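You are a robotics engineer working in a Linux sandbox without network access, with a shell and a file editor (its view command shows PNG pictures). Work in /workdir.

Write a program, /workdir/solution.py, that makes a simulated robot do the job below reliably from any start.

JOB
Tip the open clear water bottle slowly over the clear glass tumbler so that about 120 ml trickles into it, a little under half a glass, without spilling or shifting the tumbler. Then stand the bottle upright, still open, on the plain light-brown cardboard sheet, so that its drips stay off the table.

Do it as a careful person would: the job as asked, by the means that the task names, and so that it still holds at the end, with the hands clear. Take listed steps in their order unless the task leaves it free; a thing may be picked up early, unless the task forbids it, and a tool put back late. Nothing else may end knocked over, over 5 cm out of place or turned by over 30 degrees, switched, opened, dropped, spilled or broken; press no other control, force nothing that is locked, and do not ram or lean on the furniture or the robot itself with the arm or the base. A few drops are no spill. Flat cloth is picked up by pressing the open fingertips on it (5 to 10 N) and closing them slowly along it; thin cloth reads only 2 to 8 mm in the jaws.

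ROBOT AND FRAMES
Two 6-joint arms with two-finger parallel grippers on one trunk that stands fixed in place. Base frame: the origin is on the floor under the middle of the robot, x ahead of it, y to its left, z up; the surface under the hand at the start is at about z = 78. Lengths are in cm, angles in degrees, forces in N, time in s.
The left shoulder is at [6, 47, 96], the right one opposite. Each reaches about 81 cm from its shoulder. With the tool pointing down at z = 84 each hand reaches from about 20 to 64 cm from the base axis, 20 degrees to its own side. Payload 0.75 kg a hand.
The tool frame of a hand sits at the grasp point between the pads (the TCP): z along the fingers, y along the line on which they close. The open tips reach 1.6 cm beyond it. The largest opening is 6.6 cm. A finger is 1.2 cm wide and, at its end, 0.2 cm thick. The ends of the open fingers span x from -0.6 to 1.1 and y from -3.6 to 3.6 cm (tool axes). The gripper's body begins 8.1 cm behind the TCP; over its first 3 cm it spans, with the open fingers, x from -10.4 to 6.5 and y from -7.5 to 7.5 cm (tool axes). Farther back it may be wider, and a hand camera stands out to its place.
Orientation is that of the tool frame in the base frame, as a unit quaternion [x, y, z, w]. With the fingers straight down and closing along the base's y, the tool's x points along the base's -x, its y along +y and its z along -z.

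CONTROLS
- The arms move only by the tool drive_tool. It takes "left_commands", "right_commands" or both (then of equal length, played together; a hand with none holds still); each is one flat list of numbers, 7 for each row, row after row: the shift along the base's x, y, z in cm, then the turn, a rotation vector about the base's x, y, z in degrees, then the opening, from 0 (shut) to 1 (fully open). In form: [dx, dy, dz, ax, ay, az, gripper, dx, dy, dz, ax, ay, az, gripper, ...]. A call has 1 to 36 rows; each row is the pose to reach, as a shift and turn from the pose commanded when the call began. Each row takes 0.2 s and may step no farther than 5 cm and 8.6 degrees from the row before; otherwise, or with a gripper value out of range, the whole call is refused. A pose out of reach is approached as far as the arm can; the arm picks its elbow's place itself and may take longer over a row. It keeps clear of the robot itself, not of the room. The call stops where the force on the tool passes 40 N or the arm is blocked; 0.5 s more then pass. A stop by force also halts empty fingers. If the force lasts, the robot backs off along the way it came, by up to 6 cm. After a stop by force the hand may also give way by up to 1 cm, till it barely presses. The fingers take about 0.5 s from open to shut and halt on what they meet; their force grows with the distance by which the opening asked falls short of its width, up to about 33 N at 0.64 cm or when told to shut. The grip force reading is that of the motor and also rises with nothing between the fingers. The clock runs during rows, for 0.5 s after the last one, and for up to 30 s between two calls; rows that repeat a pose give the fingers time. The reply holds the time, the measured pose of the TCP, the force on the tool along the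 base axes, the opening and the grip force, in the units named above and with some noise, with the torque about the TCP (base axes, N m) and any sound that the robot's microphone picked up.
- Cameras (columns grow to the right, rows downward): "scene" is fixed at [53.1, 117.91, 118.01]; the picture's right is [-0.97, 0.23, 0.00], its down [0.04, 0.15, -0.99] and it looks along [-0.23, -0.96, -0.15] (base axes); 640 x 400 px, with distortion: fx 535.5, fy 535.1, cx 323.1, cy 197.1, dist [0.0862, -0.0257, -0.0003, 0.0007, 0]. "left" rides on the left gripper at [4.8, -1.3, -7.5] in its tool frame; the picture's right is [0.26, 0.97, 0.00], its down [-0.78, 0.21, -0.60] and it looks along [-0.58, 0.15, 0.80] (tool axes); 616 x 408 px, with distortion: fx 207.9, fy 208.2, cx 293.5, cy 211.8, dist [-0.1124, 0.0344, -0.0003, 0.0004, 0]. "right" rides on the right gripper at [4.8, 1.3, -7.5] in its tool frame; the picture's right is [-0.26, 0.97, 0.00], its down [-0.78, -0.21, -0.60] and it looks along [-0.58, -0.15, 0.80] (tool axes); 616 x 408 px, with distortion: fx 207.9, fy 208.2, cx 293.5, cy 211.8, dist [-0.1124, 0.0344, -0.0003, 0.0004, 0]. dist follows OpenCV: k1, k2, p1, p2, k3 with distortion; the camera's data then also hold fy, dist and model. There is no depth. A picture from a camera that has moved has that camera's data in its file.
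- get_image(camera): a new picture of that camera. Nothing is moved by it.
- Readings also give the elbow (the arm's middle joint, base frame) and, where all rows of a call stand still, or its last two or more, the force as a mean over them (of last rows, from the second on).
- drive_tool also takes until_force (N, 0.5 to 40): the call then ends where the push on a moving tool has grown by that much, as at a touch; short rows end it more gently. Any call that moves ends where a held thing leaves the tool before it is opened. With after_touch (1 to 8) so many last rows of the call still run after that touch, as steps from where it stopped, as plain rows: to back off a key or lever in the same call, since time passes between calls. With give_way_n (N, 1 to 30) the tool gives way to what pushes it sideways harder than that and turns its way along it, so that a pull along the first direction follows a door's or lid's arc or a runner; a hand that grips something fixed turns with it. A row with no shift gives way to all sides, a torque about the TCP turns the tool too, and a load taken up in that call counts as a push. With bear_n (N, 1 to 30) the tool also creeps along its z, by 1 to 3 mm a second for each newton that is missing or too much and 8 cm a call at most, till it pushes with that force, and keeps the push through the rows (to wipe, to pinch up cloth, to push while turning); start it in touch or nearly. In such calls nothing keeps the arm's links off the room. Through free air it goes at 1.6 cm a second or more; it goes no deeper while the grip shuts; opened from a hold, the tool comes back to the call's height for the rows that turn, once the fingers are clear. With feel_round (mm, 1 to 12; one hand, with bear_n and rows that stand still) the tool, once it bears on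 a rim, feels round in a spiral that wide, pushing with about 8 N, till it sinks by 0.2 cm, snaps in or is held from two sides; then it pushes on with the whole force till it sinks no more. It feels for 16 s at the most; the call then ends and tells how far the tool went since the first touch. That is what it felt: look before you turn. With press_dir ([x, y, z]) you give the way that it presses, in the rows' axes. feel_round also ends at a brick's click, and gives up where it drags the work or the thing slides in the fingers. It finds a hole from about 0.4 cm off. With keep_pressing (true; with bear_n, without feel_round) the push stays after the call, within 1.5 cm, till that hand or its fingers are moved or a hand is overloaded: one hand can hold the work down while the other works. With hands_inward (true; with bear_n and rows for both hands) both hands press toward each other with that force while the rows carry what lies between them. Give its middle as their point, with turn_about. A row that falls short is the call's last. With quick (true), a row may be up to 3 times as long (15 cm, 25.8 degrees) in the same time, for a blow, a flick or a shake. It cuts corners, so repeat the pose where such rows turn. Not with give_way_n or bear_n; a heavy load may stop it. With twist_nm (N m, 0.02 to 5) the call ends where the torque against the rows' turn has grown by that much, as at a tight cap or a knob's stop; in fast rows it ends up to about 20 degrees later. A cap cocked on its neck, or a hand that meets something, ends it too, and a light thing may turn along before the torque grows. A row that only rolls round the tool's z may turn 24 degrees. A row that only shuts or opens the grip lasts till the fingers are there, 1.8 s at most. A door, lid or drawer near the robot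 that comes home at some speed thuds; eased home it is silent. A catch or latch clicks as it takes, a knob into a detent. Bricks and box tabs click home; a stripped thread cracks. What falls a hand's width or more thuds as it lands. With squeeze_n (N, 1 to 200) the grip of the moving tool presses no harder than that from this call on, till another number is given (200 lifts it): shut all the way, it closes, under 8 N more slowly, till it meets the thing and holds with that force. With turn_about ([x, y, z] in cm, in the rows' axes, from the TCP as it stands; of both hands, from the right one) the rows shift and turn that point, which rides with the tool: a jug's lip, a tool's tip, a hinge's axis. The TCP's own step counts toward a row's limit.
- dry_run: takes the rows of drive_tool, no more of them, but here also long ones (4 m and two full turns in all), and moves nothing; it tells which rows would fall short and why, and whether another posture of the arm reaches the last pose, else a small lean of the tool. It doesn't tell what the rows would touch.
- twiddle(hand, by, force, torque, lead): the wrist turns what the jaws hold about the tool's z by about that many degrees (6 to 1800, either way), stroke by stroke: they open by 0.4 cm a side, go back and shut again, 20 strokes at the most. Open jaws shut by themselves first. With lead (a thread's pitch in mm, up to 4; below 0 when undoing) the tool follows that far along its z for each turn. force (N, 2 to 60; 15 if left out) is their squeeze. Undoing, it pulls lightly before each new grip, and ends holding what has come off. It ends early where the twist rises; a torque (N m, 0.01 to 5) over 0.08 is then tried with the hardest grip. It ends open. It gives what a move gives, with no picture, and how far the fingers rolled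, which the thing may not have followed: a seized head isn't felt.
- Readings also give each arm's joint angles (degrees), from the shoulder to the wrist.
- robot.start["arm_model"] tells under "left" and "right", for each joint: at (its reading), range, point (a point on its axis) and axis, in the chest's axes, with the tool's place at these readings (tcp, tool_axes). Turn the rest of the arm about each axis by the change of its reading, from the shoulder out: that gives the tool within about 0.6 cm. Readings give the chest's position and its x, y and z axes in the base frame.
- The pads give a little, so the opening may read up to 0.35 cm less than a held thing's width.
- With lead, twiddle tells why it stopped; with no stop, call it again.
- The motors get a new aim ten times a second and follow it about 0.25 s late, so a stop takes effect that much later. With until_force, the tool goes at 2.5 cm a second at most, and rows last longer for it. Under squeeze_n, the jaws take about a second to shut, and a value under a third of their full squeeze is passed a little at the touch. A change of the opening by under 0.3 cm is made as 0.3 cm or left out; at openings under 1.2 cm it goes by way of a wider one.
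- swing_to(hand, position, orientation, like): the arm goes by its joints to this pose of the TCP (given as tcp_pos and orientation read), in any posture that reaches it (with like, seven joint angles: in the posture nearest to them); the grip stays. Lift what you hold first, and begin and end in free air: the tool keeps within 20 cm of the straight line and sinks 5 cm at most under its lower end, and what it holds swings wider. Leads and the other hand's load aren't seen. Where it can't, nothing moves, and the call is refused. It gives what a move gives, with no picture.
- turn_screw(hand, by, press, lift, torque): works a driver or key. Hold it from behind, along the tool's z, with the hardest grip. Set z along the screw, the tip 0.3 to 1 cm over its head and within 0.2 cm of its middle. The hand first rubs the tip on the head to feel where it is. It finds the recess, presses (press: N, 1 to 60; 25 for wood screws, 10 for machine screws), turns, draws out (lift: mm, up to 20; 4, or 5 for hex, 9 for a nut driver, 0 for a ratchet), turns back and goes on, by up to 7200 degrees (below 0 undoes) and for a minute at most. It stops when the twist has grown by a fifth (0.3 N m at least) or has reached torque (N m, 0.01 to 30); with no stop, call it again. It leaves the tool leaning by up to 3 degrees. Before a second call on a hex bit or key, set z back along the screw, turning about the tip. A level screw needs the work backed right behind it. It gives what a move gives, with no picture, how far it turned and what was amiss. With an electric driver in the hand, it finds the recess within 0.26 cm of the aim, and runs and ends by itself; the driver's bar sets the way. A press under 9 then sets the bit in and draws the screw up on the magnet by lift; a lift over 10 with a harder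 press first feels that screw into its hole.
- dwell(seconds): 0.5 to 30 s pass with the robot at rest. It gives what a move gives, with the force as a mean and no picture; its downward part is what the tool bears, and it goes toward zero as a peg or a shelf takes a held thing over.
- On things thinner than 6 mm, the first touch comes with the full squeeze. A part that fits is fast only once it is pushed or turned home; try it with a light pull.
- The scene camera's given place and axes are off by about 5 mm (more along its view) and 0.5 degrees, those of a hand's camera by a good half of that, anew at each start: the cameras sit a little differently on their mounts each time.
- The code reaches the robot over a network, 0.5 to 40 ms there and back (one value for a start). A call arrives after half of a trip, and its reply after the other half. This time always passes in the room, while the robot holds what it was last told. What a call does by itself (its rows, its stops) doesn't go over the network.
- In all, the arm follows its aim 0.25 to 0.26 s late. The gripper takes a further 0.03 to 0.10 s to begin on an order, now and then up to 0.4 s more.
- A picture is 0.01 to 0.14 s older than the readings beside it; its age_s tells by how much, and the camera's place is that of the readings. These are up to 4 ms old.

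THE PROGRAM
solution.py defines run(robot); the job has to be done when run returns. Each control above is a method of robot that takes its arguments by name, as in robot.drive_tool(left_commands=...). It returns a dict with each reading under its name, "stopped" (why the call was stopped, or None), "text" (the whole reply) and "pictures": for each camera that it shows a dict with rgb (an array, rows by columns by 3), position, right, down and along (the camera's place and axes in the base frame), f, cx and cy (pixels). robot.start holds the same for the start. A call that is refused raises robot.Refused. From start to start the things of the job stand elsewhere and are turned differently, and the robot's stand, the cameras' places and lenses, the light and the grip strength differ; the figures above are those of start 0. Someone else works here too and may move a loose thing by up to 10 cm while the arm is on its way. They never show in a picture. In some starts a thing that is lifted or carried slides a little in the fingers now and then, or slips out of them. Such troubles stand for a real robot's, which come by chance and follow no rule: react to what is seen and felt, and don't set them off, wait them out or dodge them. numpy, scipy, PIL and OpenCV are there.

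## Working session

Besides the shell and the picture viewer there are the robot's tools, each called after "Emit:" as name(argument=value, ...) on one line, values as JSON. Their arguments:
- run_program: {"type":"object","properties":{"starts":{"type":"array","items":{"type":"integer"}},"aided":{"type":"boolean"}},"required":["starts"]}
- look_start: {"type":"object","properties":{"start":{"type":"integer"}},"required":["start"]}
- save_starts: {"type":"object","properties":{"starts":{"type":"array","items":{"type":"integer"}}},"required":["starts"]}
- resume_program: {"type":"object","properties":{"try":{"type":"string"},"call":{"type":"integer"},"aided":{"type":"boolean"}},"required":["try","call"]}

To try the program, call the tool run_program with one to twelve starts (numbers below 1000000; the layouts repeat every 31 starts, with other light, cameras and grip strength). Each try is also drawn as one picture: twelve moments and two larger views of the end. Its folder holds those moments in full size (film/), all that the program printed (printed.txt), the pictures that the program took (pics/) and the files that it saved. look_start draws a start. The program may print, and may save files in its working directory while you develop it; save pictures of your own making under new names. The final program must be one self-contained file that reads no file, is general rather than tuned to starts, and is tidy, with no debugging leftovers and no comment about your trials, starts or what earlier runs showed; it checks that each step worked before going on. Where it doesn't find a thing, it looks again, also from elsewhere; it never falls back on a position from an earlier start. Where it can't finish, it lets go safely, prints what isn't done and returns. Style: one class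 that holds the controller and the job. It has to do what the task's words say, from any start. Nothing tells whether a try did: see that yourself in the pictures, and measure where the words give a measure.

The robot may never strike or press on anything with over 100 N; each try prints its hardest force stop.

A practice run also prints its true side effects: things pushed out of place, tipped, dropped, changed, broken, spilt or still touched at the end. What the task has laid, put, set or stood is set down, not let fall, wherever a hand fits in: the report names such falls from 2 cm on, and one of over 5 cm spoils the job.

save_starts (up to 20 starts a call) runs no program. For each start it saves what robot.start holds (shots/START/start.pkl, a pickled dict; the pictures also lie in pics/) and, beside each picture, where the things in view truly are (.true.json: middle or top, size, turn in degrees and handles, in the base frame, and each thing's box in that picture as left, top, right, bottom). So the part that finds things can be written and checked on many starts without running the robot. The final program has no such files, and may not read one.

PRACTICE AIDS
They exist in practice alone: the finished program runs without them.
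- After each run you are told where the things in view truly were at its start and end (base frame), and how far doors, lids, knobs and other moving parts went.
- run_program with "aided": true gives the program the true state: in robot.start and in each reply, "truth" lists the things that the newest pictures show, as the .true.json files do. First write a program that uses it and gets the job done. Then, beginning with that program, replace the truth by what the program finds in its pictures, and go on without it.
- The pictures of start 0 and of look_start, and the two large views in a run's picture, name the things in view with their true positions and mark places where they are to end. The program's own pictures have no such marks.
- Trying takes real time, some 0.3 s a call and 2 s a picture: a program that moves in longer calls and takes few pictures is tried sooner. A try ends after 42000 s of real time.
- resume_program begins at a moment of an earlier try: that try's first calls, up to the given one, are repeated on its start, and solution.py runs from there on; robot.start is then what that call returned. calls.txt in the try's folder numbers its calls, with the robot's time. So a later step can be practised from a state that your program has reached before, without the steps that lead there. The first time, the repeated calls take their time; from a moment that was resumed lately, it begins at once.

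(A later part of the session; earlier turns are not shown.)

```bash
cd /workdir && cat src/b_vision.py && cat src/c_plan.py
```

```text
# ---------------------------------------------------------------- pictures

def project(shot, points):
    """Pixels of points in the base frame; those behind the camera land outside the picture."""
    local = (points - shot.position) @ shot.axes.T
    xy = np.clip(local[..., :2] / np.maximum(local[..., 2:], 1e-3), -5, 5)
    r2 = (xy ** 2).sum(-1, keepdims=True)
    return xy * (1 + r2 * (shot.dist[0] + r2 * shot.dist[1])) * shot.focal + shot.centre


def sample(image, pixels):
    pixels = np.asarray(pixels, np.float32)
    grid = pixels.reshape(len(pixels), -1, 2)
    values = cv2.remap(image, grid, None, cv2.INTER_LINEAR, borderMode=cv2.BORDER_REPLICATE)
    return values.reshape(pixels.shape[:-1] + image.shape[2:])


def finger_outline(side, gap):
    return np.stack([FINGER[:, 0], side * (gap / 2 + FINGER[:, 1]), FINGER[:, 2]], axis=1)


def make_shot(picture, mount, gap=None):
    """A hand camera's picture as log colours, with the tool's pose and the part clear of fingers."""
    axes = np.array([picture["right"], picture["down"], picture["along"]], float)
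    tool = axes.T @ mount.axes
    tcp = np.array(picture["position"], float) - tool @ mount.position
    shot = SimpleNamespace(
        axes=axes, tool=tool, tcp=tcp, position=tcp + tool @ (mount.position + mount.shift),
        focal=np.array([picture["f"], picture.get("fy", picture["f"])]),
        centre=np.array([picture["cx"], picture["cy"]]), dist=picture.get("dist", (0, 0)),
        colour=np.log(np.asarray(picture["rgb"], np.float32) + 12))
    free = np.zeros(shot.colour.shape[:2], np.uint8)
    free[2:-2, 2:-2] = 1
    for side in (-1, 1) if gap is not None else ():
        corners = project(shot, tcp + finger_outline(side, gap) @ tool.T)
        corners[[0, 3]] = corners[[1, 2]] + 900 * unit(corners[[0, 3]] - corners[[1, 2]])
        cv2.fillPoly(free, [np.int32(corners)], 0)
        cv2.polylines(free, [np.int32(corners)], True, 0, 7)
    shot.free = free.astype(np.float32)
    return shot


def darkness(colour):
    return -colour.mean(-1)


def greenness(colour):
    return colour[..., 1] - np.maximum(colour[..., 0], colour[..., 2])


def yellowness(colour):
    return colour[..., 1] - colour[..., 2] - np.abs(colour[..., 0] - colour[..., 1])


def greyness(colour):
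    """Rises from wood to water, glass and paper."""
    return colour[..., 2] - colour[..., 0]


STEP = 0.5  # pixels between the samples across an outline


def rise(values, blur):
    """Height of a step up along the second axis."""
    return ndimage.gaussian_filter1d(values, blur / STEP, 1, order=1, mode="nearest") * 2.5 * blur / STEP


def ridge(values, half_width):
    """How far a value stands out over both its neighbours along the second axis."""
    smooth = ndimage.gaussian_filter1d(values, max(0.5, half_width / 4) / STEP, 1, mode="nearest")
    k = int(round(half_width / STEP))
    padded = np.pad(smooth, ((0, 0), (k, k)), mode="edge")
    return smooth - np.maximum(padded[:, :-2 * k], padded[:, 2 * k:])


def saturate(values, half):
    values = np.maximum(values, 0)
    return values / (values + half)


def curve(points, inward, cue, weight=1.0):
    """A piece of outline; `cue` rates colour profiles that run across it toward `inward`."""
    return SimpleNamespace(points=points, inward=inward, cue=cue, weight=weight)


def across(shot, piece):
    pixels = project(shot, piece.points)
    normals = unit(np.gradient(pixels, axis=0)[:, ::-1] * [1, -1] + 1e-9)
    inward = project(shot, piece.points + 0.05 * piece.inward) - pixels
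    return pixels, normals * np.where((normals * inward).sum(1) < 0, -1, 1)[:, None]


def responses(shot, piece, reach):
    """Cue values across a piece of outline, and where they can be seen."""
    pixels, normals = across(shot, piece)
    offsets = np.arange(-reach, reach + STEP / 2, STEP)
    spots = pixels[:, None] + offsets[:, None] * normals[:, None]
    return piece.cue(sample(shot.colour, spots)), sample(shot.free, spots) > 0.99


def align(shot, outline, spread, prior=0.02):
    """Find the parameters at which outline(parameters) lies best on the picture.

    A cross-entropy search, from blurred cues to sharp ones, around zero and within about
    `spread`. Gives the parameters and, for each piece, its mean cue and the share of it in view.
    """
    rng = np.random.default_rng(0)
    spread = np.asarray(spread, float)
    best = np.zeros(len(spread))
    for scope in (1.0, 0.35, 0.12):
        pieces = outline(best * spread)
        pixels, normals = (np.vstack(part) for part in zip(*(across(shot, p) for p in pieces)))
        moved = [np.vstack([p.points for p in outline((best + 0.01 * e) * spread)])
                 for e in np.eye(len(best))]
        slopes = np.stack([((project(shot, m) - pixels) * normals).sum(1) / 0.01 for m in moved])
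        sway = np.linalg.norm(slopes, axis=0)
        reach = int(np.clip(2.5 * scope * np.median(sway), 4, 70)) + 8
        table = []
        for piece in pieces:
            values, seen = responses(shot, piece, reach)
            table.append(np.where(seen, values, 0.15) * piece.weight / len(values))
        table = np.vstack(table) / sum(p.weight for p in pieces)
        mean, cover = np.zeros(len(best)), np.eye(len(best)) * scope ** 2
        for blur in np.geomspace(max(0.35 * scope * np.median(sway), 0.5), 0.4, 10):
            soft = ndimage.gaussian_filter1d(table, blur / STEP, 1, mode="nearest")
            tries = rng.multivariate_normal(mean, cover, 900)
            index = np.clip((tries @ slopes + reach) / STEP + 0.5, 0, table.shape[1] - 1).astype(int)
            score = soft[np.arange(len(soft)), index].sum(1)
            score -= prior / (1 + blur) * ((best + tries) ** 2).sum(1) / 2
            elite = tries[np.argsort(score)[-60:]]
            mean, cover = elite.mean(0), 1.5 * np.cov(elite.T).reshape(cover.shape) + 0.1 * cover
        best = best + mean
    match, in_view = [], []
    for piece in outline(best * spread):
        values, seen = responses(shot, piece, 12)
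        middle = values.shape[1] // 2
        seen = seen[:, middle]
        match.append(values[seen, middle - 1:middle + 2].max(1).mean() if seen.any() else 0.0)
        in_view.append(seen.mean())
    return best * spread, np.array(match), np.array(in_view)


def lean(axis, angles):
    """The axis turned by two small angles about directions square to it."""
    return turn(angles @ spokes(axis, np.array([0.3, 0.2, -0.1]) + np.cross(axis, UP), [0, 90])) @ axis


def fit_fingers(shot, gap):
    """How far the fingers appear from where they should, in the tool's axes."""
    def cue(profiles):
        return saturate(rise(darkness(profiles), 1.2), 0.4)

    def outline(shift):
        pieces = []
        for side in (-1, 1):
            corners = shot.tcp + (finger_outline(side, gap) + shift) @ shot.tool.T
            for start, end in zip(corners[:-1], corners[1:]):
                points = start + np.linspace(0.1, 0.9, 12)[:, None] * (end - start)
                pieces.append(curve(points, unit(corners.mean(0) - points), cue))
        return pieces

    shift, match, _ = align(shot, outline, [0.35] * 3)
    return shift, match.mean()


def bottle_outline(shot, foot, axis, waist=BOTTLE_RADIUS):
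    """The label's two green borders and two sides, and the yellow ring at the neck."""
    view = shot.position - foot
    distance = np.linalg.norm(view - axis * (view @ axis))
    flank = np.degrees(np.arccos(min(BOTTLE_RADIUS / distance, 0.9)))
    zoom = shot.focal[0] / np.linalg.norm(view - RING_HEIGHT * axis)
    arc = BOTTLE_RADIUS * spokes(axis, view, np.linspace(-0.9, 0.9, 30) * flank)

    def border(profiles):
        return saturate(rise(greenness(profiles), 1.2), 0.1)

    def side(profiles):
        return saturate(np.linalg.norm(rise(profiles, 1.0), axis=-1), 0.25)

    def ring(profiles):
        return saturate(ridge(yellowness(profiles), np.clip(0.35 * zoom, 2.5, 6)), 0.12)

    pieces = [curve(foot + LABEL_LOW * axis + arc, axis, border),
              curve(foot + LABEL_HIGH * axis + arc, -axis, border)]
    heights = np.linspace(LABEL_LOW + 0.1, LABEL_HIGH - 0.1, 24)[:, None]
    for spoke in spokes(axis, view, [-flank, flank]):
        pieces.append(curve(foot + heights * axis + waist * spoke, -spoke, side, 0.8))
    circle = spokes(axis, view, np.linspace(-130, 130, 30))
    pieces.append(curve(foot + RING_HEIGHT * axis + RING_RADIUS * circle, -circle, ring))
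    return pieces


def fit_bottle(shot, foot, axis, shift, angle, waist=BOTTLE_RADIUS):
    """The bottle near a guessed pose, which may be off by about `shift` and `angle`."""
    middle = (LABEL_LOW + LABEL_HIGH) / 2

    def pose(x):
        leaning = lean(axis, x[3:])
        return foot + x[:3] + middle * (axis - leaning), leaning

    x, match, in_view = align(shot, lambda x: bottle_outline(shot, *pose(x), waist),
                              [shift] * 3 + [angle] * 2)
    found_foot, found_axis = pose(x)
    return SimpleNamespace(foot=found_foot, axis=found_axis, match=match, in_view=in_view)


# ---------------------------------------------------------------- planning

def arm_joints(shoulder, position, rotation):
    """Waist, shoulder, elbow and the three wrist angles for a pose, and the wrist's distance."""
    wrist = position - WRIST_TO_TCP * rotation[:, 2] - shoulder
    span = np.linalg.norm(wrist)
    rise_angle = np.degrees(np.arcsin(wrist[2] / span))
    half_bend = np.degrees(np.arccos(min(span / (UPPER_ARM + FOREARM), 1.0)))
    dip = half_bend - rise_angle
    upper = 90 - rise_angle - half_bend - ELBOW_OFFSET
    m = tool_frame(azimuth(wrist), dip).T @ rotation
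    side = 1.0 if m[0, 2] >= 0 else -1.0
    wrist_angles = np.degrees([np.arctan2(side * m[1, 2], side * m[0, 2]),
                               side * np.arccos(np.clip(m[2, 2], -1, 1)),
                               np.arctan2(side * m[2, 1], -side * m[2, 0])])
    return np.r_[azimuth(wrist), upper, 90 + dip - upper, wrist_angles], span


def strain(shoulder, position, rotation, bend):
    """How awkward a pose is with the wrist bent down (bend 1) or up (-1); over 5 it won't do."""
    angles, span = arm_joints(shoulder, position, rotation)
    closeness = apart(position - WRIST_TO_TCP * rotation[:, 2], shoulder)
    excesses = [(span - 51) / 3.5, (26 - closeness) / 4.5, (angles[1] - 60) / 4,
                (18 - bend * angles[4]) / 7, (abs(angles[4]) - 85) / 8,
                (abs(angles[3]) - 70) / 8, (abs(angles[5]) - 150) / 9]
    return sum(max(0.0, e) ** 2 for e in excesses)


def crowding(position, rotation, tumbler, balls=HAND):
    """How near the hand comes to the tumbler and the robot's beam; over 5 it won't do."""
    centres = position + balls[:, :3] @ rotation.T
    gaps = [np.hypot(np.maximum(np.hypot(*(centres - tumbler).T[:2]) - RIM_RADIUS, 0),
                     np.maximum(centres[:, 2] - TABLE - RIM_HEIGHT, 0)),
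            np.hypot(np.maximum(centres[:, 0] - BEAM_FRONT, 0), np.maximum(centres[:, 2] - BEAM_TOP, 0)) + 2]
    return sum(max(0.0, 4.0 - (gap - balls[:, 3]).min()) ** 2 for gap in gaps)


def between(start, end, shares):
    """Poses on the straight way from one pose to another."""
    twist = turn_between(start[1], end[1])
    return [(start[0] + s * (end[0] - start[0]), turn(s * twist) @ start[1]) for s in shares]


def side_approach(shoulder, foot, tumbler, back):
    """The best direction from which to hold a bottle that stands at foot, and its cost."""
    def cost(yaw):
        rotation = tool_frame(yaw, GRIP_PITCH)
        spots = [foot + GRIP_HEIGHT * UP - d * heading(yaw) for d in np.linspace(-GRIP_DEPTH, back, 4)]
        return (max(strain(shoulder, p, rotation, -1) for p in spots)
                + max(crowding(p, rotation, tumbler) for p in spots) + ((yaw - radial) / 70) ** 2)

    radial = azimuth(foot - shoulder)
    return min((cost(yaw), yaw) for yaw in radial + np.arange(-80, 81, 10))


def lip_of(foot, axis):
    """The lowest point of the bottle's mouth."""
    return foot + BOTTLE_HEIGHT * axis - MOUTH_RADIUS * unit(UP - axis * axis[2] + 1e-9)


def rolled(upright, grip, sense, angle):
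    """The tool rolled about its fingers till the bottle is tipped by angle, to the left for sense 1."""
    rolls = np.arange(0.0, 125.0, 5.0)
    tilts = [tilt(upright @ turn([0, 0, -sense * roll]) @ grip.axis) for roll in rolls]
    return upright @ turn([0, 0, -sense * np.interp(angle, tilts[3:], rolls[3:])])


def pour_position(upright, grip, sense, rim):
    """Where the TCP has to stay for the lip to pass over the middle of the rim."""
    rotation = rolled(upright, grip, sense, POUR_TILT)
    axis = rotation @ grip.axis
    goal = rim + LIP_OVER_RIM * UP - LIP_BEFORE_MIDDLE * unit(at_height(axis, 0))
    return goal - lip_of(rotation @ grip.foot, axis)


def plan_pour(shoulder, grip, sense, tumbler):
    """The best tool axes, with the bottle still upright, for pouring, and their cost."""
    def cost(yaw):
        upright = tool_frame(yaw, GRIP_PITCH)
        position = pour_position(upright, grip, sense, at_height(tumbler, TABLE + RIM_HEIGHT))
        poses = [(at_height(position, TABLE + GRIP_HEIGHT + CARRY_HEIGHT), upright),
                 (position, rolled(upright, grip, sense, MAX_TILT))]
        return (max(strain(shoulder, *pose, -1) for pose in poses)
                + max(crowding(*pose, tumbler + 99) for pose in poses) + ((yaw - radial) / 70) ** 2)

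    radial = azimuth(tumbler - shoulder)
    best, yaw = min((cost(yaw), yaw) for yaw in radial + np.arange(-60, 61, 5))
    return best, tool_frame(yaw, GRIP_PITCH)


def plan_place(shoulder, sheet, tumbler):
    """The best spot on the sheet and direction for standing the bottle there, and their cost."""
    room = SHEET_HALF - BOTTLE_RADIUS - 1.8
    sides = np.stack([heading(sheet.yaw), heading(sheet.yaw + 90)])
    inward = sides @ unit(at_height(shoulder - sheet.centre, 0))
    options = []
    for way in (-5, -2.5, 0, 2, 4, 6, 9, 16):
        spot = sheet.centre + np.clip(way * inward, -room, room) @ sides
        cost, yaw = side_approach(shoulder, spot, tumbler, 7.0)
        options.append((cost + (apart(spot, sheet.centre) / 4) ** 2, spot, yaw))
    return min(options, key=lambda option: option[0])


def plan_carry(shoulder, start, end, grip, tumbler):
    """Poses by which the upright bottle gets past the tumbler: straight on, or by way of one more."""
    bottle = [np.r_[grip.foot + h * grip.axis, BOTTLE_RADIUS] for h in (1, 5, 9)]
    balls = np.vstack([HAND, bottle])

    def cost(stops):
        poses = [pose for a, b in zip([start] + stops, stops) for pose in between(a, b, np.arange(1, 7) / 7)]
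        return (max(crowding(*pose, tumbler, balls) for pose in poses)
                + max(strain(shoulder, *pose, -1) for pose in poses) / 2)

    if cost([end]) < 0.5:
        return [end]
    (middle, rotation), = between(start, end, [0.5])
    detours = [d * heading(a) for d in (6, 12, 18) for a in range(0, 360, 30)] + [12 * UP]
    options = [(cost([end]), [end])]
    for detour in detours:
        stops = [(middle + detour, rotation), end]
        options.append((cost(stops) + np.linalg.norm(detour) / 25 + detour[2] / 6, stops))
    return min(options, key=lambda option: option[0])[1]


def plan_look(shoulder, mount, target, distance, height):
    """A tool pose whose camera sees the target from about this far away and this far above it."""
    options = []
    radial = azimuth(target - shoulder)
    for extra in (0, 2, 4, 6, 9, 12, 16, 22):
        for swerve in (0, -25, 25):
            camera = target - (distance + extra) * heading(radial + swerve) + (height + 0.3 * extra) * UP
            downward = np.degrees(np.arctan2(camera[2] - target[2], distance + extra))
            for pitch in range(30, 96, 5):
                rotation = tool_frame(radial + swerve, pitch)
                position = camera - rotation @ mount.position
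                off_axis = downward - (pitch - 37)
                cost = (strain(shoulder, position, rotation, 1) + ((off_axis - 22) / 12) ** 2
                        + (extra / 4) ** 2 + (swerve / 25) ** 2)
                options.append((cost, position, rotation))
    return min(options, key=lambda option: option[0])[1:]
```

```bash
cd /workdir && cat vis.py common.py mont.py explib.py exp3.py t5.py
```

```text
import glob,pickle,json
for f in sorted(glob.glob('/workdir/src/[abc]_*.py')): exec(compile(open(f).read(),f,'exec'))
np.set_printoptions(precision=2,suppress=True,linewidth=200)
def mount_of(start,h):
    p=start['pictures'][h]; R=Rotation.from_quat(start[h+'_orientation']).as_matrix()
    return SimpleNamespace(axes=np.array([p['right'],p['down'],p['along']])@R,position=R.T@(p['position']-np.array(start[h+'_tcp_pos'])),shift=np.zeros(3))
def draw(shot,pieces,k=1,box=None,txt='',col=(0,0,255)):
    im=np.uint8(np.clip(np.exp(shot.colour)-12,0,255)*(.6+.4*shot.free[...,None]))[:,:,::-1]
    if box is None: box=(0,0,im.shape[1],im.shape[0])
    x0,y0,w,h=[int(v) for v in box]
    im=cv2.warpAffine(im,np.array([[k,0,-k*x0],[0,k,-k*y0]],float),(int(w*k),int(h*k)),flags=cv2.INTER_CUBIC)
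    for p in pieces:
        for u in project(shot,p.points if hasattr(p,'points') else p): cv2.circle(im,tuple(np.int32((u-[x0,y0])*k*8)),6,col,-1,cv2.LINE_AA,3)
    cv2.putText(im,txt,(3,13),0,.45,(0,255,255),1,cv2.LINE_AA); return im
def grid(ims,cols,out='/workdir/view/a.png'):
    ims=list(ims)
    while len(ims)%cols: ims.append(ims[0]*0)
    cv2.imwrite(out,np.vstack([np.hstack(ims[i:i+cols]) for i in range(0,len(ims),cols)]))
import pickle,json,numpy as np,cv2
from scipy.spatial.transform import Rotation as Rot
def load(s):
    d=pickle.load(open(f'/workdir/shots/{s}/start.pkl','rb'))
    tr={c:{t['name']:t for t in json.load(open(f'/workdir/shots/{s}/pics/000_{c}.true.json'))['things']} for c in ['scene','left','right']}
    return d,tr
def project(p,P,dR=None,dt=0):
    R=np.array([p['right'],p['down'],p['along']])
    if dR is not None: R=R@dR.T
    q=(np.asarray(P,float)-np.array(p['position'])-dt)@R.T
    x=q[...,0]/q[...,2]; y=q[...,1]/q[...,2]; r2=x*x+y*y
    k1,k2,p1,p2,k3=p['dist']; k=1+k1*r2+k2*r2*r2+k3*r2**3
    xd=x*k+2*p1*x*y+p2*(r2+2*x*x); yd=y*k+p1*(r2+2*y*y)+2*p2*x*y
    return np.stack([p['f']*xd+p['cx'],p['fy']*yd+p['cy']],-1)
def circle(c,r,z,n=48):
    a=np.linspace(0,2*np.pi,n,endpoint=False)
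    return np.stack([c[0]+r*np.cos(a),c[1]+r*np.sin(a),np.full(n,z)],-1)
def rect(t):
    a=np.radians(t['yaw']); u=np.array([np.cos(a),np.sin(a),0]); v=np.array([-np.sin(a),np.cos(a),0]); c=np.array(t['centre'])+[0,0,.1]
    C=[c+i*11.5*u+j*7.9*v for i,j in [(1,1),(1,-1),(-1,-1),(-1,1)]]
    return np.vstack([np.linspace(C[i],C[(i+1)%4],10) for i in range(4)])
import cv2,numpy as np,sys
def mont(files,out,cols,w):
    ims=[]
    for f in files:
        im=cv2.imread(f); im=cv2.resize(im,(w,int(w*0.64)),interpolation=cv2.INTER_AREA)
        cv2.putText(im,f.replace('shots/','').replace('pics/','')[-30:],(3,14),0,0.45,(0,0,255),1); ims.append(im)
    while len(ims)%cols: ims.append(ims[0]*0)
    cv2.imwrite(out,np.vstack([np.hstack(ims[i:i+cols]) for i in range(0,len(ims),cols)]))
if __name__=='__main__':
    mont(sys.argv[4:],sys.argv[1],int(sys.argv[2]),int(sys.argv[3]))
import numpy as np, pickle, time, os
from scipy.spatial.transform import Rotation as Rot
UP=np.array([0,0,1.])
SH={'left':np.array([6,47,96.]),'right':np.array([6,-47,96.])}
def frame(az,pitch):
    a,p=np.radians([az,pitch])
    z=np.array([np.cos(p)*np.cos(a),np.cos(p)*np.sin(a),-np.sin(p)]); y=np.array([-np.sin(a),np.cos(a),0])
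    return np.stack([np.cross(y,z),y,z],1)
def azim(v): return np.degrees(np.arctan2(v[1],v[0]))
def hvec(a): return np.array([np.cos(np.radians(a)),np.sin(np.radians(a)),0])
def rv(v): return Rot.from_rotvec(np.radians(v)).as_matrix()
class Arms:
    def __init__(s,robot):
        s.r=robot; s.last=robot.start; s.grip={'left':1.,'right':1.}; s.log=[]; s.truth={}
        s.note(robot.start)
    def note(s,rep):
        s.last=rep if 'left_tcp_pos' in rep else s.last
        t=rep.get('truth')
        if t:
            for th in (t['things'] if isinstance(t,dict) else t): s.truth[th['name']]=th
        s.log.append(rep); return rep
    def pose(s,h): return np.array(s.last[h+'_tcp_pos']),Rot.from_quat(s.last[h+'_orientation']).as_matrix()
    def show(s,h,tag='',tgt=None):
        p,R=s.pose(h); l=s.last
        e='' if tgt is None else f"err {np.round(p-tgt[0],2)} {np.round(np.degrees(Rot.from_matrix(R@tgt[1].T).as_rotvec()),1)}"
        print(f"[{len(s.log)-1}] {tag} t={l['time_s']} {h} {p} {e} q={l[h+'_joint angles']} F={l[h+'_wrist_force']} gap={l[h+'_finger_gap']} gf={l[h+'_gripper_force']} stop={l['stopped']}")
    def rows(s,h,path,**kw):
        for i in range(0,len(path),36):
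            p0,R0=s.pose(h) if i==0 else path[i-1]
            rows=[]
            for p,R in path[i:i+36]: rows+= list(p-p0)+list(np.degrees(Rot.from_matrix(R@R0.T).as_rotvec()))+[s.grip[h]]
            s.note(s.r.drive_tool(**{h+'_commands':[float(x) for x in rows]},**kw))
    def go(s,h,p,R,step=3,turn=6,hold=0,tag='',**kw):
        p0,R0=s.pose(h); p=np.array(p,float); w=Rot.from_matrix(R@R0.T).as_rotvec()
        n=int(max(1,np.ceil(np.linalg.norm(p-p0)/step),np.ceil(np.degrees(np.linalg.norm(w))/turn)))
        path=[(p0+(p-p0)*k/n,Rot.from_rotvec(w*k/n).as_matrix()@R0) for k in range(1,n+1)]
        s.rows(h,path+[path[-1]]*hold,**kw); s.show(h,tag,(p,R))
    def pic(s,c):
        rep=s.note(s.r.get_image(camera=c)); return rep['pictures'][c]
    def save(s): pickle.dump(s.log,open('log.pkl','wb'))
def ik(h,p,R,flip=False):
    w=p-20*R[:,2]-SH[h]; az=azim(w); r=np.hypot(w[0],w[1]); d=np.linalg.norm(w); a,b=30.59,30.0
    if d>a+b: return None
    el=np.degrees(np.arctan2(w[2],r))
    up=el+np.degrees(np.arccos((a*a+d*d-b*b)/(2*a*d))); fo=el-np.degrees(np.arccos((b*b+d*d-a*a)/(2*b*d)))
    q2=90-up-11.3; q4=90-fo-q2
    e=Rot.from_matrix(frame(az,-fo).T@R).as_euler('ZYZ',degrees=True)
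    if abs(e[0])>90: e=np.array([e[0]-180*np.sign(e[0]),-e[1],(e[2]+360)%360-180])
    k=1 if h=='right' else -1
    return np.array([k*az,q2,0,q4,k*e[0],e[1],k*e[2]])
def swing(A,h,p,R):
    A.note(A.r.swing_to(hand=h,position=[float(x) for x in p],orientation=[float(x) for x in Rot.from_matrix(R).as_quat()],like=[float(x) for x in ik(h,p,R)])); A.show(h,'swing',(p,R))
def run(robot):
    A=Arms(robot); A.grip['right']=0
    try: job(A)
    finally: A.save()
def job(A):
    t=np.array([51.6,15.2,78]); h='right'; o='left'
    az=azim(t-SH[o])
    for i in range(2): A.go(o,np.r_[(t-13*hvec(az))[:2],90],frame(az,62),tag='obs')
    A.pic(o)
    psi,al=38,115
    R0=frame(psi,12); k=hvec(al+90)
    lip_tool=R0.T@(11.7*UP+1.2*hvec(al)-0.3*hvec(psi))
    def pose(th):
        R=rv(th*k)@R0; lip=t-1.5*hvec(al)+[0,0,13+max(0,70-th)*0.17]-hvec(al)*max(0,60-th)*0.15
        return lip-R@lip_tool,R
    p,R=A.pose(h); A.go(h,p+[0,0,3],frame(46,12),step=1,hold=2,tag='lift')
    for th in [0,20,40,55,62,62]:
        A.go(h,*pose(th),step=1,turn=3,hold=2,tag=f'th{th}'); A.pic(o); print(A.truth['water bottle'])
    print(A.last['text'].split('\n')[17:])
    for th in np.arange(64,83,1.5):
        A.go(h,*pose(th),step=1,turn=.5,hold=8,tag=f'th{th}'); print(A.last['text'].split('\n')[19:],[k for k in A.last if k not in A.log[1]]); A.pic(o); A.pic(h); print(A.truth['water bottle'],A.truth['tumbler'],[n for n in A.truth if 'wat' in n])
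    for th in [72,60,40,20,0]:
        A.go(h,*pose(th),step=1,turn=3,hold=2,tag=f'th{th}'); A.pic(o)
    A.pic('scene'); A.pic(h)
    for d,z,pi in [(13,82,62),(13,85,62),(8,95,70),(5,95,90),(12,84,40)]:
        A.go(o,np.r_[(t-d*hvec(az))[:2],z+1],frame(az,pi),tag='obs'); A.pic(o)
from vis import *
import time
SH={'left':np.array([6,47,96.]),'right':np.array([6,-47,96.])}
R=tool_frame(0,GRIP_PITCH); grip=SimpleNamespace(foot=R.T@(-GRIP_HEIGHT*UP-GRIP_DEPTH*heading(0)),axis=R.T@UP)
print(tilt(rolled(R,grip,1,80)@grip.axis),rolled(R,grip,1,80)@grip.axis)
for s in range(31):
    T={t['name']:t for t in json.load(open(f'shots/{s}/pics/000_scene.true.json'))['things']}
    b=at_height(T['water bottle']['centre'],78); t=at_height(T['tumbler']['centre'],78); sheet=SimpleNamespace(centre=at_height(T['packing board']['centre'],78),yaw=T['packing board']['yaw'])
    o=f'{s:2d}'; t0=time.time()
    for h,sense in [('right',1),('left',-1)]:
        S=SH[h]; cg,yg=side_approach(S,b,t,STAND_OFF); cp,U=plan_pour(S,grip,sense,t); cs,spot,ys=plan_place(S,sheet,t)
        p=pour_position(U,grip,sense,at_height(t,87.2))
        o+=f' | {h[0]} grasp {cg:4.1f} {yg-azimuth(b-S):3.0f} pour {cp:4.1f} {azimuth(U[:,2])-azimuth(t-S):3.0f} d{arm_joints(S,p,U)[1]:.0f} place {cs:4.1f} {ys-azimuth(spot-S):3.0f} {apart(spot,sheet.centre):.0f} ={cg+cp+cs:5.1f}'
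    print(o)
print(time.time()-t0,p)
```

```bash
cd /workdir && cat tbl.py; python3 tbl.py 2>/dev/null | head -40; python3 t5.py
```

```text
import pickle,json,glob,sys
import numpy as np
for s in range(40):
    try: d=pickle.load(open(f'shots/{s}/start.pkl','rb'))
    except: continue
    T={}
    for c in ['scene','left','right']:
        for t in json.load(open(f'shots/{s}/pics/000_{c}.true.json'))['things']:
            T.setdefault(t['name'],{}).update(t)
    print(s,' | '.join(f"{n[:6]} {t.get('centre')} {t.get('size')} {t.get('yaw')}" for n,t in sorted(T.items())), np.round(d['pictures']['scene']['position']),np.round(d['left_tcp_pos']),np.round(d['right_tcp_pos']))
0 packin [36.0, -23.8, 78.1] [23.0, 15.8, 0.2] -129.0 | tumble [34.4, 26.2, 82.6] [8.0, 7.8, 9.2] 167.0 | water  [46.4, 10.1, 88.6] [6.4, 6.4, 21.3] -161.0 [ 53. 118. 118.] [ 30.  18. 113.] [ 27.  -9. 108.]
1 kitche [59.4, -32.5, 79.9] None None | packin [42.9, -23.6, 78.1] [23.0, 15.8, 0.2] -68.0 | tumble [51.6, 15.2, 82.6] [8.0, 7.8, 9.2] 117.0 | water  [50.2, -1.0, 88.6] [6.4, 6.4, 21.3] -68.0 [ 16. -88. 119.] [ 27.  11. 108.] [ 31. -17. 108.]
2 dust c [65.7, 62.3, 78.1] None None | kitche [54.4, -27.5, 79.9] None None | packin [37.1, -28.0, 78.1] [23.0, 15.8, 0.2] -130.0 | tumble [41.2, 11.5, 82.6] [8.0, 7.8, 9.2] 71.0 | water  [52.8, 8.9, 88.6] [6.4, 6.4, 21.3] -109.0 [-39. -56. 133.] [ 34.  70. 107.] [ 27. -11. 108.]
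3 index  [55.5, -45.0, 78.0] [12.7, 7.6, 0.0] -85.0 | kitche [63.0, -27.0, 78.9] [17.0, 22.0, 1.8] -90.0 | kitche [54.4, -32.5, 79.9] None None | lid [63.0, -5.0, 78.6] [3.2, 3.2, 1.3] -90.0 | middle [44.8, -12.5, 65.7] None None | packin [35.7, -28.5, 78.1] [23.0, 15.8, 0.2] -159.0 | tumble [35.5, 8.4, 82.6] [8.0, 7.8, 9.2] 32.0 | water  [53.1, -6.9, 88.6] [6.4, 6.4, 21.3] -53.0 [ 23. -95. 115.] [ 29.   4. 108.] [ 35. -22. 108.]
4 index  [55.5, -40.0, 78.0] [12.7, 7.6, 0.0] -85.0 | kitche [63.0, -22.0, 78.9] [17.0, 22.0, 1.8] -90.0 | kitche [54.4, -27.5, 79.9] None None | packin [34.8, -25.2, 78.1] [23.0, 15.8, 0.2] 138.0 | tumble [53.0, 9.1, 82.6] [8.0, 7.8, 9.2] -8.0 | water  [31.0, 2.3, 88.6] [6.4, 6.4, 21.3] -110.0 [ 17.  65. 124.] [ 28.   9. 112.] [ 35. -23. 108.]
5 book [66.0, -81.8, 79.4] [15.6, 23.5, 2.8] -84.0 | gramma [65.9, -81.4, 80.9] None None | histor [63.6, -59.4, 80.3] None None | packin [34.4, -14.3, 78.1] [23.0, 15.8, 0.2] -167.0 | right  [44.8, -59.5, 65.7] None None | tumble [42.6, 28.2, 82.6] [8.0, 7.8, 9.2] -67.0 | water  [56.5, -1.4, 88.6] [6.4, 6.4, 21.3] 82.0 [ 65. 104. 143.] [ 31.  16. 108.] [ 35. -69. 106.]
6 kitche [54.4, -22.5, 79.9] None None | packin [35.6, -19.9, 78.1] [23.0, 15.8, 0.2] -52.0 | tumble [32.7, 15.3, 82.6] [8.0, 7.8, 9.2] -173.0 | water  [48.1, 5.4, 88.6] [6.4, 6.4, 21.3] 148.0 [ 52.  68. 132.] [ 27.  11. 110.] [ 26. -12. 108.]
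7 index  [55.5, -45.0, 78.0] [12.7, 7.6, 0.0] -85.0 | kitche [63.0, -27.0, 78.9] [17.0, 22.0, 1.8] -90.0 | kitche [54.4, -32.5, 79.9] None None | packin [36.4, -28.1, 78.1] [23.0, 15.8, 0.2] -65.0 | tumble [31.5, 9.0, 82.6] [8.0, 7.8, 9.2] -51.0 | water  [45.5, -3.4, 88.6] [6.4, 6.4, 21.3] 151.0 [ 40. -97. 115.] [ 28.   8. 108.] [ 33. -26. 108.]
8 kitche [54.4, -22.5, 79.9] None None | packin [35.2, -14.6, 78.1] [23.0, 15.8, 0.2] 146.0 | tumble [58.3, 22.5, 82.6] [8.0, 7.8, 9.2] -58.0 | water  [49.5, 8.5, 88.6] [6.4, 6.4, 21.3] 35.0 [ 84. -63. 124.] [ 31.  18. 108.] [ 28.  -7. 108.]
9 kitche [63.0, -27.0, 78.9] [17.0, 22.0, 1.8] -90.0 | kitche [54.4, -32.5, 79.9] None None | middle [44.8, -12.5, 65.7] None None | packin [32.7, -18.5, 78.1] [23.0, 15.8, 0.2] 99.0 | tumble [59.5, 14.4, 82.6] [8.0, 7.8, 9.2] -101.0 | water  [51.5, -9.1, 88.6] [6.4, 6.4, 21.3] 93.0 [ 61.  71. 117.] [ 27.  10. 108.] [ 31. -17. 108.]
10 index  [70.5, -44.5, 78.0] [12.7, 7.6, 0.0] -93.0 | kitche [68.0, -27.0, 78.9] [17.0, 22.0, 1.8] -90.0 | kitche [59.4, -32.5, 79.9] None None | packin [38.0, -31.0, 78.1] [23.0, 15.8, 0.2] -84.0 | tumble [48.6, 8.6, 82.6] [8.0, 7.8, 9.2] 97.0 | water  [52.1, -11.3, 88.6] [6.4, 6.4, 21.3] 139.0 [ 75.  53. 128.] [ 29.   3. 108.] [ 40. -33. 108.]
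11 book [58.0, 36.2, 79.5] [14.6, 22.0, 3.0] -90.0 | kitche [49.4, -27.5, 79.9] None None | lid [58.0, 0.0, 78.6] [3.2, 3.2, 1.3] -90.0 | packin [30.9, -15.7, 78.1] [23.0, 15.8, 0.2] -98.0 | poetry [58.0, 36.6, 81.1] None None | tumble [25.8, 19.9, 82.6] [8.0, 7.8, 9.2] -82.0 | water  [25.2, 4.7, 88.6] [6.4, 6.4, 21.3] 20.0 [ 96.  18. 132.] [ 31.  17. 108.] [ 28.  -9. 112.]
12 packin [42.6, -16.6, 78.1] [23.0, 15.8, 0.2] -69.0 | tumble [61.5, 9.0, 82.6] [8.0, 7.8, 9.2] -18.0 | water  [38.7, 6.7, 88.6] [6.4, 6.4, 21.3] 86.0 [ 48. -86. 117.] [ 26.  12. 108.] [ 27. -11. 112.]
13 kitche [54.4, -27.5, 79.9] None None | packin [35.0, -24.4, 78.1] [23.0, 15.8, 0.2] 65.0 | tumble [33.0, 11.9, 82.6] [8.0, 7.8, 9.2] 0.0 | water  [46.7, 13.7, 88.6] [6.4, 6.4, 21.3] -20.0 [ 18. -83. 135.] [ 32.  72. 106.] [ 27. -10. 108.]
14 kitche [54.4, -27.5, 79.9] None None | packin [34.4, -13.7, 78.1] [23.0, 15.8, 0.2] 2.0 | tumble [33.4, 11.2, 82.6] [8.0, 7.8, 9.2] 110.0 | water  [50.1, 2.1, 88.6] [6.4, 6.4, 21.3] -22.0 [ 69. -68. 118.] [ 31.  16. 108.] [ 27. -10. 110.]
15 kitche [63.0, -22.0, 78.9] [17.0, 22.0, 1.8] -90.0 | kitche [54.4, -27.5, 79.9] None None | packin [34.3, -23.6, 78.1] [23.0, 15.8, 0.2] 67.0 | tumble [36.8, 14.8, 82.6] [8.0, 7.8, 9.2] -174.0 | water  [42.5, -2.9, 88.6] [6.4, 6.4, 21.3] 111.0 [ 28. -91. 120.] [ 27.  11. 108.] [ 31. -17. 108.]
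16 kitche [54.4, -27.5, 79.9] None None | packin [39.1, -25.3, 78.1] [23.0, 15.8, 0.2] 107.0 | tumble [53.8, 17.7, 82.6] [8.0, 7.8, 9.2] -78.0 | water  [55.4, 5.7, 88.6] [6.4, 6.4, 21.3] 5.0 [ 61. -84. 128.] [ 31.  17. 108.] [ 26. -12. 108.]
17 kitche [58.0, -22.0, 78.9] [17.0, 22.0, 1.8] -90.0 | kitche [49.4, -27.5, 79.9] None None | lid [58.0, 0.0, 78.6] [3.2, 3.2, 1.3] -90.0 | middle [39.8, -7.5, 65.7] None None | packin [32.4, -23.7, 78.1] [23.0, 15.8, 0.2] -178.0 | tumble [48.5, 15.0, 82.6] [8.0, 7.8, 9.2] 18.0 | water  [27.8, 1.7, 88.6] [6.4, 6.4, 21.3] 157.0 [ 83.  50. 125.] [ 27.   9. 108.] [ 26. -12. 108.]
18 kitche [54.4, -32.5, 79.9] None None | packin [36.6, -24.4, 78.1] [23.0, 15.8, 0.2] -77.0 | tumble [51.8, 10.9, 82.6] [8.0, 7.8, 9.2] -13.0 | water  [48.0, -5.3, 88.6] [6.4, 6.4, 21.3] -98.0 [-22. -62. 130.] [ 29.   5. 108.] [ 29. -20. 113.]
19 kitche [58.0, -17.0, 78.9] [17.0, 22.0, 1.8] -90.0 | kitche [49.4, -22.5, 79.9] None None | lid [58.0, 5.0, 78.6] [3.2, 3.2, 1.3] -90.0 | middle [39.8, -2.5, 65.7] None None | packin [32.4, -10.6, 78.1] [23.0, 15.8, 0.2] -166.0 | tumble [37.7, 22.6, 82.6] [8.0, 7.8, 9.2] 111.0 | water  [45.2, 7.8, 88.6] [6.4, 6.4, 21.3] 146.0 [-36.  50. 119.] [ 31.  18. 108.] [ 28.  -7. 108.]
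20 index  [50.5, -40.0, 78.0] [12.7, 7.6, 0.0] -85.0 | kitche [58.0, -22.0, 78.9] [17.0, 22.0, 1.8] -90.0 | kitche [49.4, -27.5, 79.9] None None | middle [39.8, -7.5, 65.7] None None | packin [32.5, -29.8, 78.1] [23.0, 15.8, 0.2] 121.0 | tumble [30.0, 6.3, 82.6] [8.0, 7.8, 9.2] 66.0 | water  [42.0, 2.3, 88.6] [6.4, 6.4, 21.3] 162.0 [ 73.  50. 126.] [ 29.   5. 108.] [ 31. -18. 108.]
21 packin [41.9, -24.2, 78.1] [23.0, 15.8, 0.2] -51.0 | tumble [49.8, 12.2, 82.6] [8.0, 7.8, 9.2] -23.0 | water  [35.4, 8.4, 88.6] [6.4, 6.4, 21.3] 67.0 [ 23. -93. 125.] [ 27.  10. 108.] [ 27. -11. 108.]
22 dust c [65.7, 62.3, 78.1] None None | kitche [54.4, -27.5, 79.9] None None | packin [34.0, -21.0, 78.1] [23.0, 15.8, 0.2] 170.0 | tumble [33.0, 7.7, 82.6] [8.0, 7.8, 9.2] -149.0 | water  [49.9, 4.0, 88.6] [6.4, 6.4, 21.3] 108.0 [ 95. -98. 126.] [ 35.  70. 106.] [ 30. -18. 113.]
23 packin [41.5, -13.0, 78.1] [23.0, 15.8, 0.2] -105.0 | tumble [41.2, 22.0, 82.6] [8.0, 7.8, 9.2] 23.0 | water  [61.0, -4.0, 88.6] [6.4, 6.4, 21.3] 164.0 [ 72.  70. 126.] [ 27.  10. 108.] [ 27. -10. 108.]
24 kitche [54.4, -22.5, 79.9] None None | packin [36.6, -14.2, 78.1] [23.0, 15.8, 0.2] -142.0 | tumble [50.1, 9.9, 82.6] [8.0, 7.8, 9.2] -29.0 | water  [33.4, 12.6, 88.6] [6.4, 6.4, 21.3] 37.0 [ 72. -71. 127.] [ 27.  11. 108.] [ 26. -12. 108.]
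25 book [58.0, 36.2, 79.5] [14.6, 22.0, 3.0] -90.0 | kitche [58.0, -22.0, 78.9] [17.0, 22.0, 1.8] -90.0 | kitche [49.4, -27.5, 79.9] None None | lid [58.0, 0.0, 78.6] [3.2, 3.2, 1.3] -90.0 | middle [39.8, -7.5, 65.7] None None | packin [34.0, -11.0, 78.1] [23.0, 15.8, 0.2] -92.0 | poetry [58.0, 36.6, 81.1] None None | tumble [27.8, 14.5, 82.6] [8.0, 7.8, 9.2] -54.0 | water  [49.1, 0.4, 88.6] [6.4, 6.4, 21.3] -50.0 [ 60. -66. 130.] [ 31.  17. 108.] [ 26. -13. 108.]
26 kitche [59.4, -22.5, 79.9] None None | packin [42.5, -22.2, 78.1] [23.0, 15.8, 0.2] -81.0 | tumble [41.1, 25.7, 82.6] [8.0, 7.8, 9.2] 75.0 | water  [34.9, 10.3, 88.6] [6.4, 6.4, 21.3] 61.0 [ 74. -74. 131.] [ 35.  22. 108.] [ 28.  -6. 108.]
27 index  [55.5, -45.0, 78.0] [12.7, 7.6, 0.0] -85.0 | kitche [63.0, -27.0, 78.9] [17.0, 22.0, 1.8] -90.0 | kitche [54.4, -32.5, 79.9] None None | lid [63.0, -5.0, 78.6] [3.2, 3.2, 1.3] -90.0 | packin [33.4, -33.0, 78.1] [23.0, 15.8, 0.2] -81.0 | tumble [52.7, 5.1, 82.6] [8.0, 7.8, 9.2] 73.0 | water  [46.0, -12.1, 88.6] [6.4, 6.4, 21.3] -11.0 [ 96.  30. 125.] [ 29.   1. 108.] [ 33. -26. 108.]
28 kitche [63.0, -22.0, 78.9] [17.0, 22.0, 1.8] -90.0 | packin [40.5, -20.0, 78.1] [23.0, 15.8, 0.2] 78.0 | tumble [52.2, 6.9, 82.6] [8.0, 7.8, 9.2] -76.0 | water  [55.3, -5.6, 88.6] [6.4, 6.4, 21.3] -23.0 [ 60.  59. 129.] [ 27.  10. 108.] [ 31. -17. 108.]
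29 kitche [54.4, -27.5, 79.9] None None | packin [39.0, -20.1, 78.1] [23.0, 15.8, 0.2] 91.0 | tumble [43.1, 24.0, 82.6] [8.0, 7.8, 9.2] -114.0 | water  [32.6, 10.5, 88.6] [6.4, 6.4, 21.3] -66.0 [ -31. -106.  122.] [ 31.  18. 112.] [ 28.  -6. 108.]
30 kitche [63.0, -22.0, 78.9] [17.0, 22.0, 1.8] -90.0 | kitche [54.4, -27.5, 79.9] None None | packin [35.3, -28.6, 78.1] [23.0, 15.8, 0.2] 96.0 | tumble [46.7, 17.3, 82.6] [8.0, 7.8, 9.2] 154.0 | water  [28.7, -2.0, 88.6] [6.4, 6.4, 21.3] 4.0 [ 78.  57. 124.] [ 28.   7. 108.] [ 31. -17. 108.]
31 packin [36.0, -23.8, 78.1] [23.0, 15.8, 0.2] -129.0 | tumble [34.4, 26.2, 82.6] [8.0, 7.8, 9.2] 167.0 | water  [46.4, 10.1, 88.6] [6.4, 6.4, 21.3] -161.0 [ 31.  81. 132.] [ 30.  18. 108.] [ 28.  -9. 108.]
32 kitche [59.4, -32.5, 79.9] None None | packin [42.9, -23.6, 78.1] [23.0, 15.8, 0.2] -68.0 | tumble [51.6, 15.2, 82.6] [8.0, 7.8, 9.2] 117.0 | water  [50.2, -1.0, 88.6] [6.4, 6.4, 21.3] -68.0 [  25. -119.  146.] [ 28.   9. 111.] [ 30. -18. 108.]
33 dust c [65.7, 62.3, 78.1] None None | packin [37.1, -28.0, 78.1] [23.0, 15.8, 0.2] -130.0 | tumble [41.2, 11.5, 82.6] [8.0, 7.8, 9.2] 71.0 | water  [52.8, 8.9, 88.6] [6.4, 6.4, 21.3] -109.0 [-103. -157.  174.] [ 34.  70. 107.] [ 26. -13. 113.]
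34 kitche [54.4, -32.5, 79.9] None None | packin [35.7, -28.5, 78.1] [23.0, 15.8, 0.2] -159.0 | tumble [35.5, 8.4, 82.6] [8.0, 7.8, 9.2] 32.0 | water  [53.1, -6.9, 88.6] [6.4, 6.4, 21.3] -53.0 [ 68. -89. 116.] [ 28.   6. 108.] [ 30. -19. 114.]
35 packin [34.8, -25.2, 78.1] [23.0, 15.8, 0.2] 138.0 | tumble [53.0, 9.1, 82.6] [8.0, 7.8, 9.2] -8.0 | water  [31.0, 2.3, 88.6] [6.4, 6.4, 21.3] -110.0 [ -0.  94. 139.] [ 27.   9. 108.] [ 26. -13. 108.]
36 kitche [54.4, -27.5, 79.9] None None | packin [34.4, -14.3, 78.1] [23.0, 15.8, 0.2] -167.0 | tumble [42.6, 28.2, 82.6] [8.0, 7.8, 9.2] -67.0 | water  [56.5, -1.4, 88.6] [6.4, 6.4, 21.3] 82.0 [ 31. -74. 127.] [ 31.  18. 108.] [ 28.  -8. 108.]
37 kitche [54.4, -22.5, 79.9] None None | lid [63.0, 5.0, 78.6] [3.2, 3.2, 1.3] -90.0 | packin [35.6, -19.9, 78.1] [23.0, 15.8, 0.2] -52.0 | tumble [32.7, 15.3, 82.6] [8.0, 7.8, 9.2] -173.0 | water  [48.1, 5.4, 88.6] [6.4, 6.4, 21.3] 148.0 [  86. -108.  127.] [ 31.  17. 108.] [ 27. -10. 108.]
38 index  [55.5, -45.0, 78.0] [12.7, 7.6, 0.0] -85.0 | kitche [63.0, -27.0, 78.9] [17.0, 22.0, 1.8] -90.0 | kitche [54.4, -32.5, 79.9] None None | lid [63.0, -5.0, 78.6] [3.2, 3.2, 1.3] -90.0 | middle [44.8, -12.5, 65.7] None None | packin [36.4, -28.1, 78.1] [23.0, 15.8, 0.2] -65.0 | tumble [31.5, 9.0, 82.6] [8.0, 7.8, 9.2] -51.0 | water  [45.5, -3.4, 88.6] [6.4, 6.4, 21.3] 151.0 [ 58. -89. 127.] [ 28.   8. 108.] [ 35. -23. 108.]
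39 kitche [54.4, -22.5, 79.9] None None | packin [35.2, -14.6, 78.1] [23.0, 15.8, 0.2] 146.0 | tumble [58.3, 22.5, 82.6] [8.0, 7.8, 9.2] -58.0 | water  [49.5, 8.5, 88.6] [6.4, 6.4, 21.3] 35.0 [101. -51. 128.] [ 30.  75. 107.] [ 28.  -7. 108.]
80.00166833355611 [-0.18  0.97  0.17]
 0 | r grasp  0.0   0 pour 11.7 -30 d58 place  1.4 -30 2 = 13.1 | l grasp  3.5  30 pour  0.0 -10 d26 place  1.9   0 3 =  5.5
 1 | r grasp  0.0   0 pour  3.9 -25 d57 place  0.3  30 0 =  4.2 | l grasp  0.1  20 pour  0.0   0 d41 place  3.5   0 6 =  3.6
 2 | r grasp  7.2  20 pour  0.0 -10 d51 place  2.0 -30 2 =  9.2 | l grasp 15.3 -40 pour  0.0   0 d36 place  7.6   0 7 = 22.8
 3 | r grasp  0.0   0 pour  0.0   0 d48 place  2.7  30 5 =  2.7 | l grasp  4.2 -30 pour  0.0   0 d34 place 20.2   0 3 = 24.4
 4 | r grasp  0.1  20 pour  0.5 -30 d53 place  2.1  30 3 =  2.6 | l grasp  0.2 -30 pour  0.0   0 d45 place  2.3   0 4 =  2.6
 5 | r grasp  0.0   0 pour 61.0 -10 d66 place  0.3  30 0 = 61.3 | l grasp  0.0   0 pour  0.0   0 d27 place  0.0   0 0 =  0.0
 6 | r grasp  0.0   0 pour  0.0  -5 d51 place  0.8 -30 3 =  0.8 | l grasp  3.3 -40 pour  0.0   0 d28 place  0.4   0 2 =  3.8
 7 | r grasp  0.0 -10 pour  0.0   0 d47 place  2.2  30 3 =  2.3 | l grasp  3.3 -40 pour  0.0   0 d32 place  5.0  10 7 =  8.3
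 8 | r grasp  0.1   0 pour 69.9 -10 d69 place  0.3  30 0 = 70.2 | l grasp  0.0 -10 pour  0.0   0 d43 place  0.0   0 0 =  0.0
 9 | r grasp  0.0   0 pour 56.1 -10 d64 place  1.1  30 2 = 57.2 | l grasp  0.5   0 pour  0.0   0 d48 place  0.1   0 0 =  0.6
10 | r grasp  0.0 -10 pour  0.1 -15 d51 place  2.2 -30 3 =  2.3 | l grasp  4.0  20 pour  0.0  -0 d43 place 14.3 -10 7 = 18.3
11 | r grasp  0.1  20 pour  0.0 -15 d51 place  0.9  30 3 =  1.0 | l grasp 11.1  30 pour  0.0 -15 d26 place  0.0   0 0 = 11.2
12 | r grasp  0.0   0 pour 14.9 -30 d59 place  0.2  30 0 = 15.0 | l grasp  0.2 -30 pour  0.0   5 d51 place  0.5   0 2 =  0.7
13 | r grasp  5.0  20 pour  0.0   0 d50 place  1.8  30 3 =  6.8 | l grasp  1.5 -30 pour  0.0   0 d30 place  1.9   0 4 =  3.4
14 | r grasp  0.0   0 pour  0.0   0 d49 place  0.3  30 0 =  0.3 | l grasp  2.0 -30 pour  0.0   0 d31 place  0.1  20 0 =  2.1
15 | r grasp  0.1 -20 pour  0.0 -10 d51 place  1.9  30 3 =  2.0 | l grasp  1.9  30 pour  0.0   0 d30 place  1.5   0 4 =  3.3
16 | r grasp  0.5   0 pour 54.2 -10 d63 place  0.9  30 3 = 55.7 | l grasp  7.3  40 pour  0.0   0 d41 place  3.4   0 6 = 10.7
17 | r grasp  0.2  20 pour  1.4 -30 d55 place  2.6  30 5 =  4.2 | l grasp  0.3 -30 pour  0.0  -0 d39 place  1.2   0 3 =  1.5
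18 | r grasp  0.0   0 pour  0.7 -30 d54 place  1.4 -30 3 =  2.1 | l grasp  0.1  20 pour  0.0   0 d43 place  2.3   0 4 =  2.4
19 | r grasp  0.0   0 pour  2.7 -25 d57 place  0.2  30 0 =  2.9 | l grasp  4.9  40 pour  0.0   0 d26 place  0.0   0 0 =  4.9
20 | r grasp  0.2  30 pour  0.0   0 d44 place  5.8  30 3 =  5.9 | l grasp  9.3 -40 pour  0.0   0 d33 place  5.2  10 7 = 14.5
21 | r grasp  0.0   0 pour  0.6 -30 d53 place  0.5 -30 0 =  1.1 | l grasp  0.5 -30 pour  0.0   0 d41 place  3.6   0 6 =  4.1
22 | r grasp  0.0  10 pour  0.0   0 d46 place  1.3  30 2 =  1.3 | l grasp  0.2 -30 pour  0.0   0 d33 place  0.7  10 2 =  0.9
23 | r grasp  0.0   0 pour  5.0 -25 d58 place  0.1  20 0 =  5.1 | l grasp  3.1  10 pour  0.0   0 d29 place  0.0   0 0 =  3.1
24 | r grasp  0.0   0 pour  0.2 -25 d52 place  0.2  30 0 =  0.4 | l grasp  2.7 -30 pour  0.0   0 d43 place  0.0   0 0 =  2.7
25 | r grasp  0.0   0 pour  0.0   0 d50 place  0.2  30 0 =  0.2 | l grasp  0.2 -30 pour  0.0  -5 d27 place  0.1  20 0 =  0.3
26 | r grasp  0.0   0 pour 54.7 -10 d63 place  0.2  30 0 = 55.0 | l grasp  5.6  30 pour  0.0   0 d27 place  2.8   0 4 =  8.4
27 | r grasp  0.2 -30 pour  0.1 -15 d51 place  6.5  30 3 =  6.8 | l grasp  0.2   0 pour  0.0   0 d48 place 17.5   0 7 = 17.7
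28 | r grasp  0.0   0 pour  0.1 -20 d52 place  0.3  30 0 =  0.4 | l grasp 14.7  30 pour  0.0   0 d46 place  1.2   0 4 = 15.9
29 | r grasp  0.0   0 pour 51.9 -25 d60 place  0.5 -30 0 = 52.3 | l grasp  5.1 -20 pour  0.0   0 d30 place  1.0   0 2 =  6.1
30 | r grasp  0.3  30 pour  2.3 -30 d56 place  2.8 -30 4 =  5.4 | l grasp  0.1 -20 pour  0.0   0 d36 place  4.7   0 7 =  4.8
0.16016197204589844 [56.16 25.25 89.62]
```

View /workdir/start0/pics/000_scene.png

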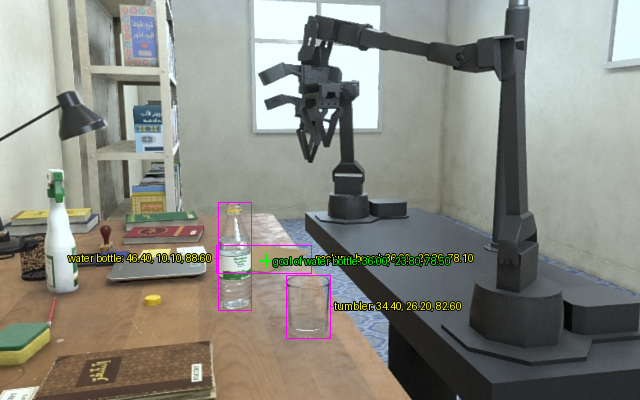

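```bash
cd /workdir && ls runs/005_start1 runs/005_start1/pics | head -150 | tr '\n' ' '; python3 mont.py view/a.png 3 600 runs/005_start1/pics/041_left.png runs/005_start1/pics/11[3789]*left.png runs/005_start1/pics/12*left.png; python3 mont.py view/b.png 3 600 shots/{0,3,7}/pics/000_left.png shots/{0,3,7}/pics/000_right.png
```

```text
runs/005_start1: calls.txt film film.png log.pkl pics printed.txt solution.py  runs/005_start1/pics: 037_right.json 037_right.png 041_left.json 041_left.png 044_left.json 044_left.png 047_left.json 047_left.png 049_left.json 049_left.png 051_left.json 051_left.png 054_left.json 054_left.png 056_left.json 056_left.png 058_left.json 058_left.png 059_right.json 059_right.png 062_left.json 062_left.png 063_right.json 063_right.png 065_left.json 065_left.png 066_right.json 066_right.png 069_left.json 069_left.png 070_right.json 070_right.png 072_left.json 072_left.png 073_right.json 073_right.png 076_left.json 076_left.png 077_right.json 077_right.png 079_left.json 079_left.png 080_right.json 080_right.png 083_left.json 083_left.png 084_right.json 084_right.png 086_left.json 086_left.png 087_right.json 087_right.png 090_left.json 090_left.png 091_right.json 091_right.png 093_left.json 093_left.png 094_right.json 094_right.png 097_left.json 097_left.png 098_right.json 098_right.png 100_left.json 100_left.png 101_right.json 101_right.png 103_left.json 103_left.png 106_left.json 106_left.png 108_left.json 108_left.png 110_left.json 110_left.png 113_left.json 113_left.png 114_scene.json 114_scene.png 115_right.json 115_right.png 117_left.json 117_left.png 119_left.json 119_left.png 121_left.json 121_left.png 123_left.json 123_left.png 126_left.json 126_left.png 
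```

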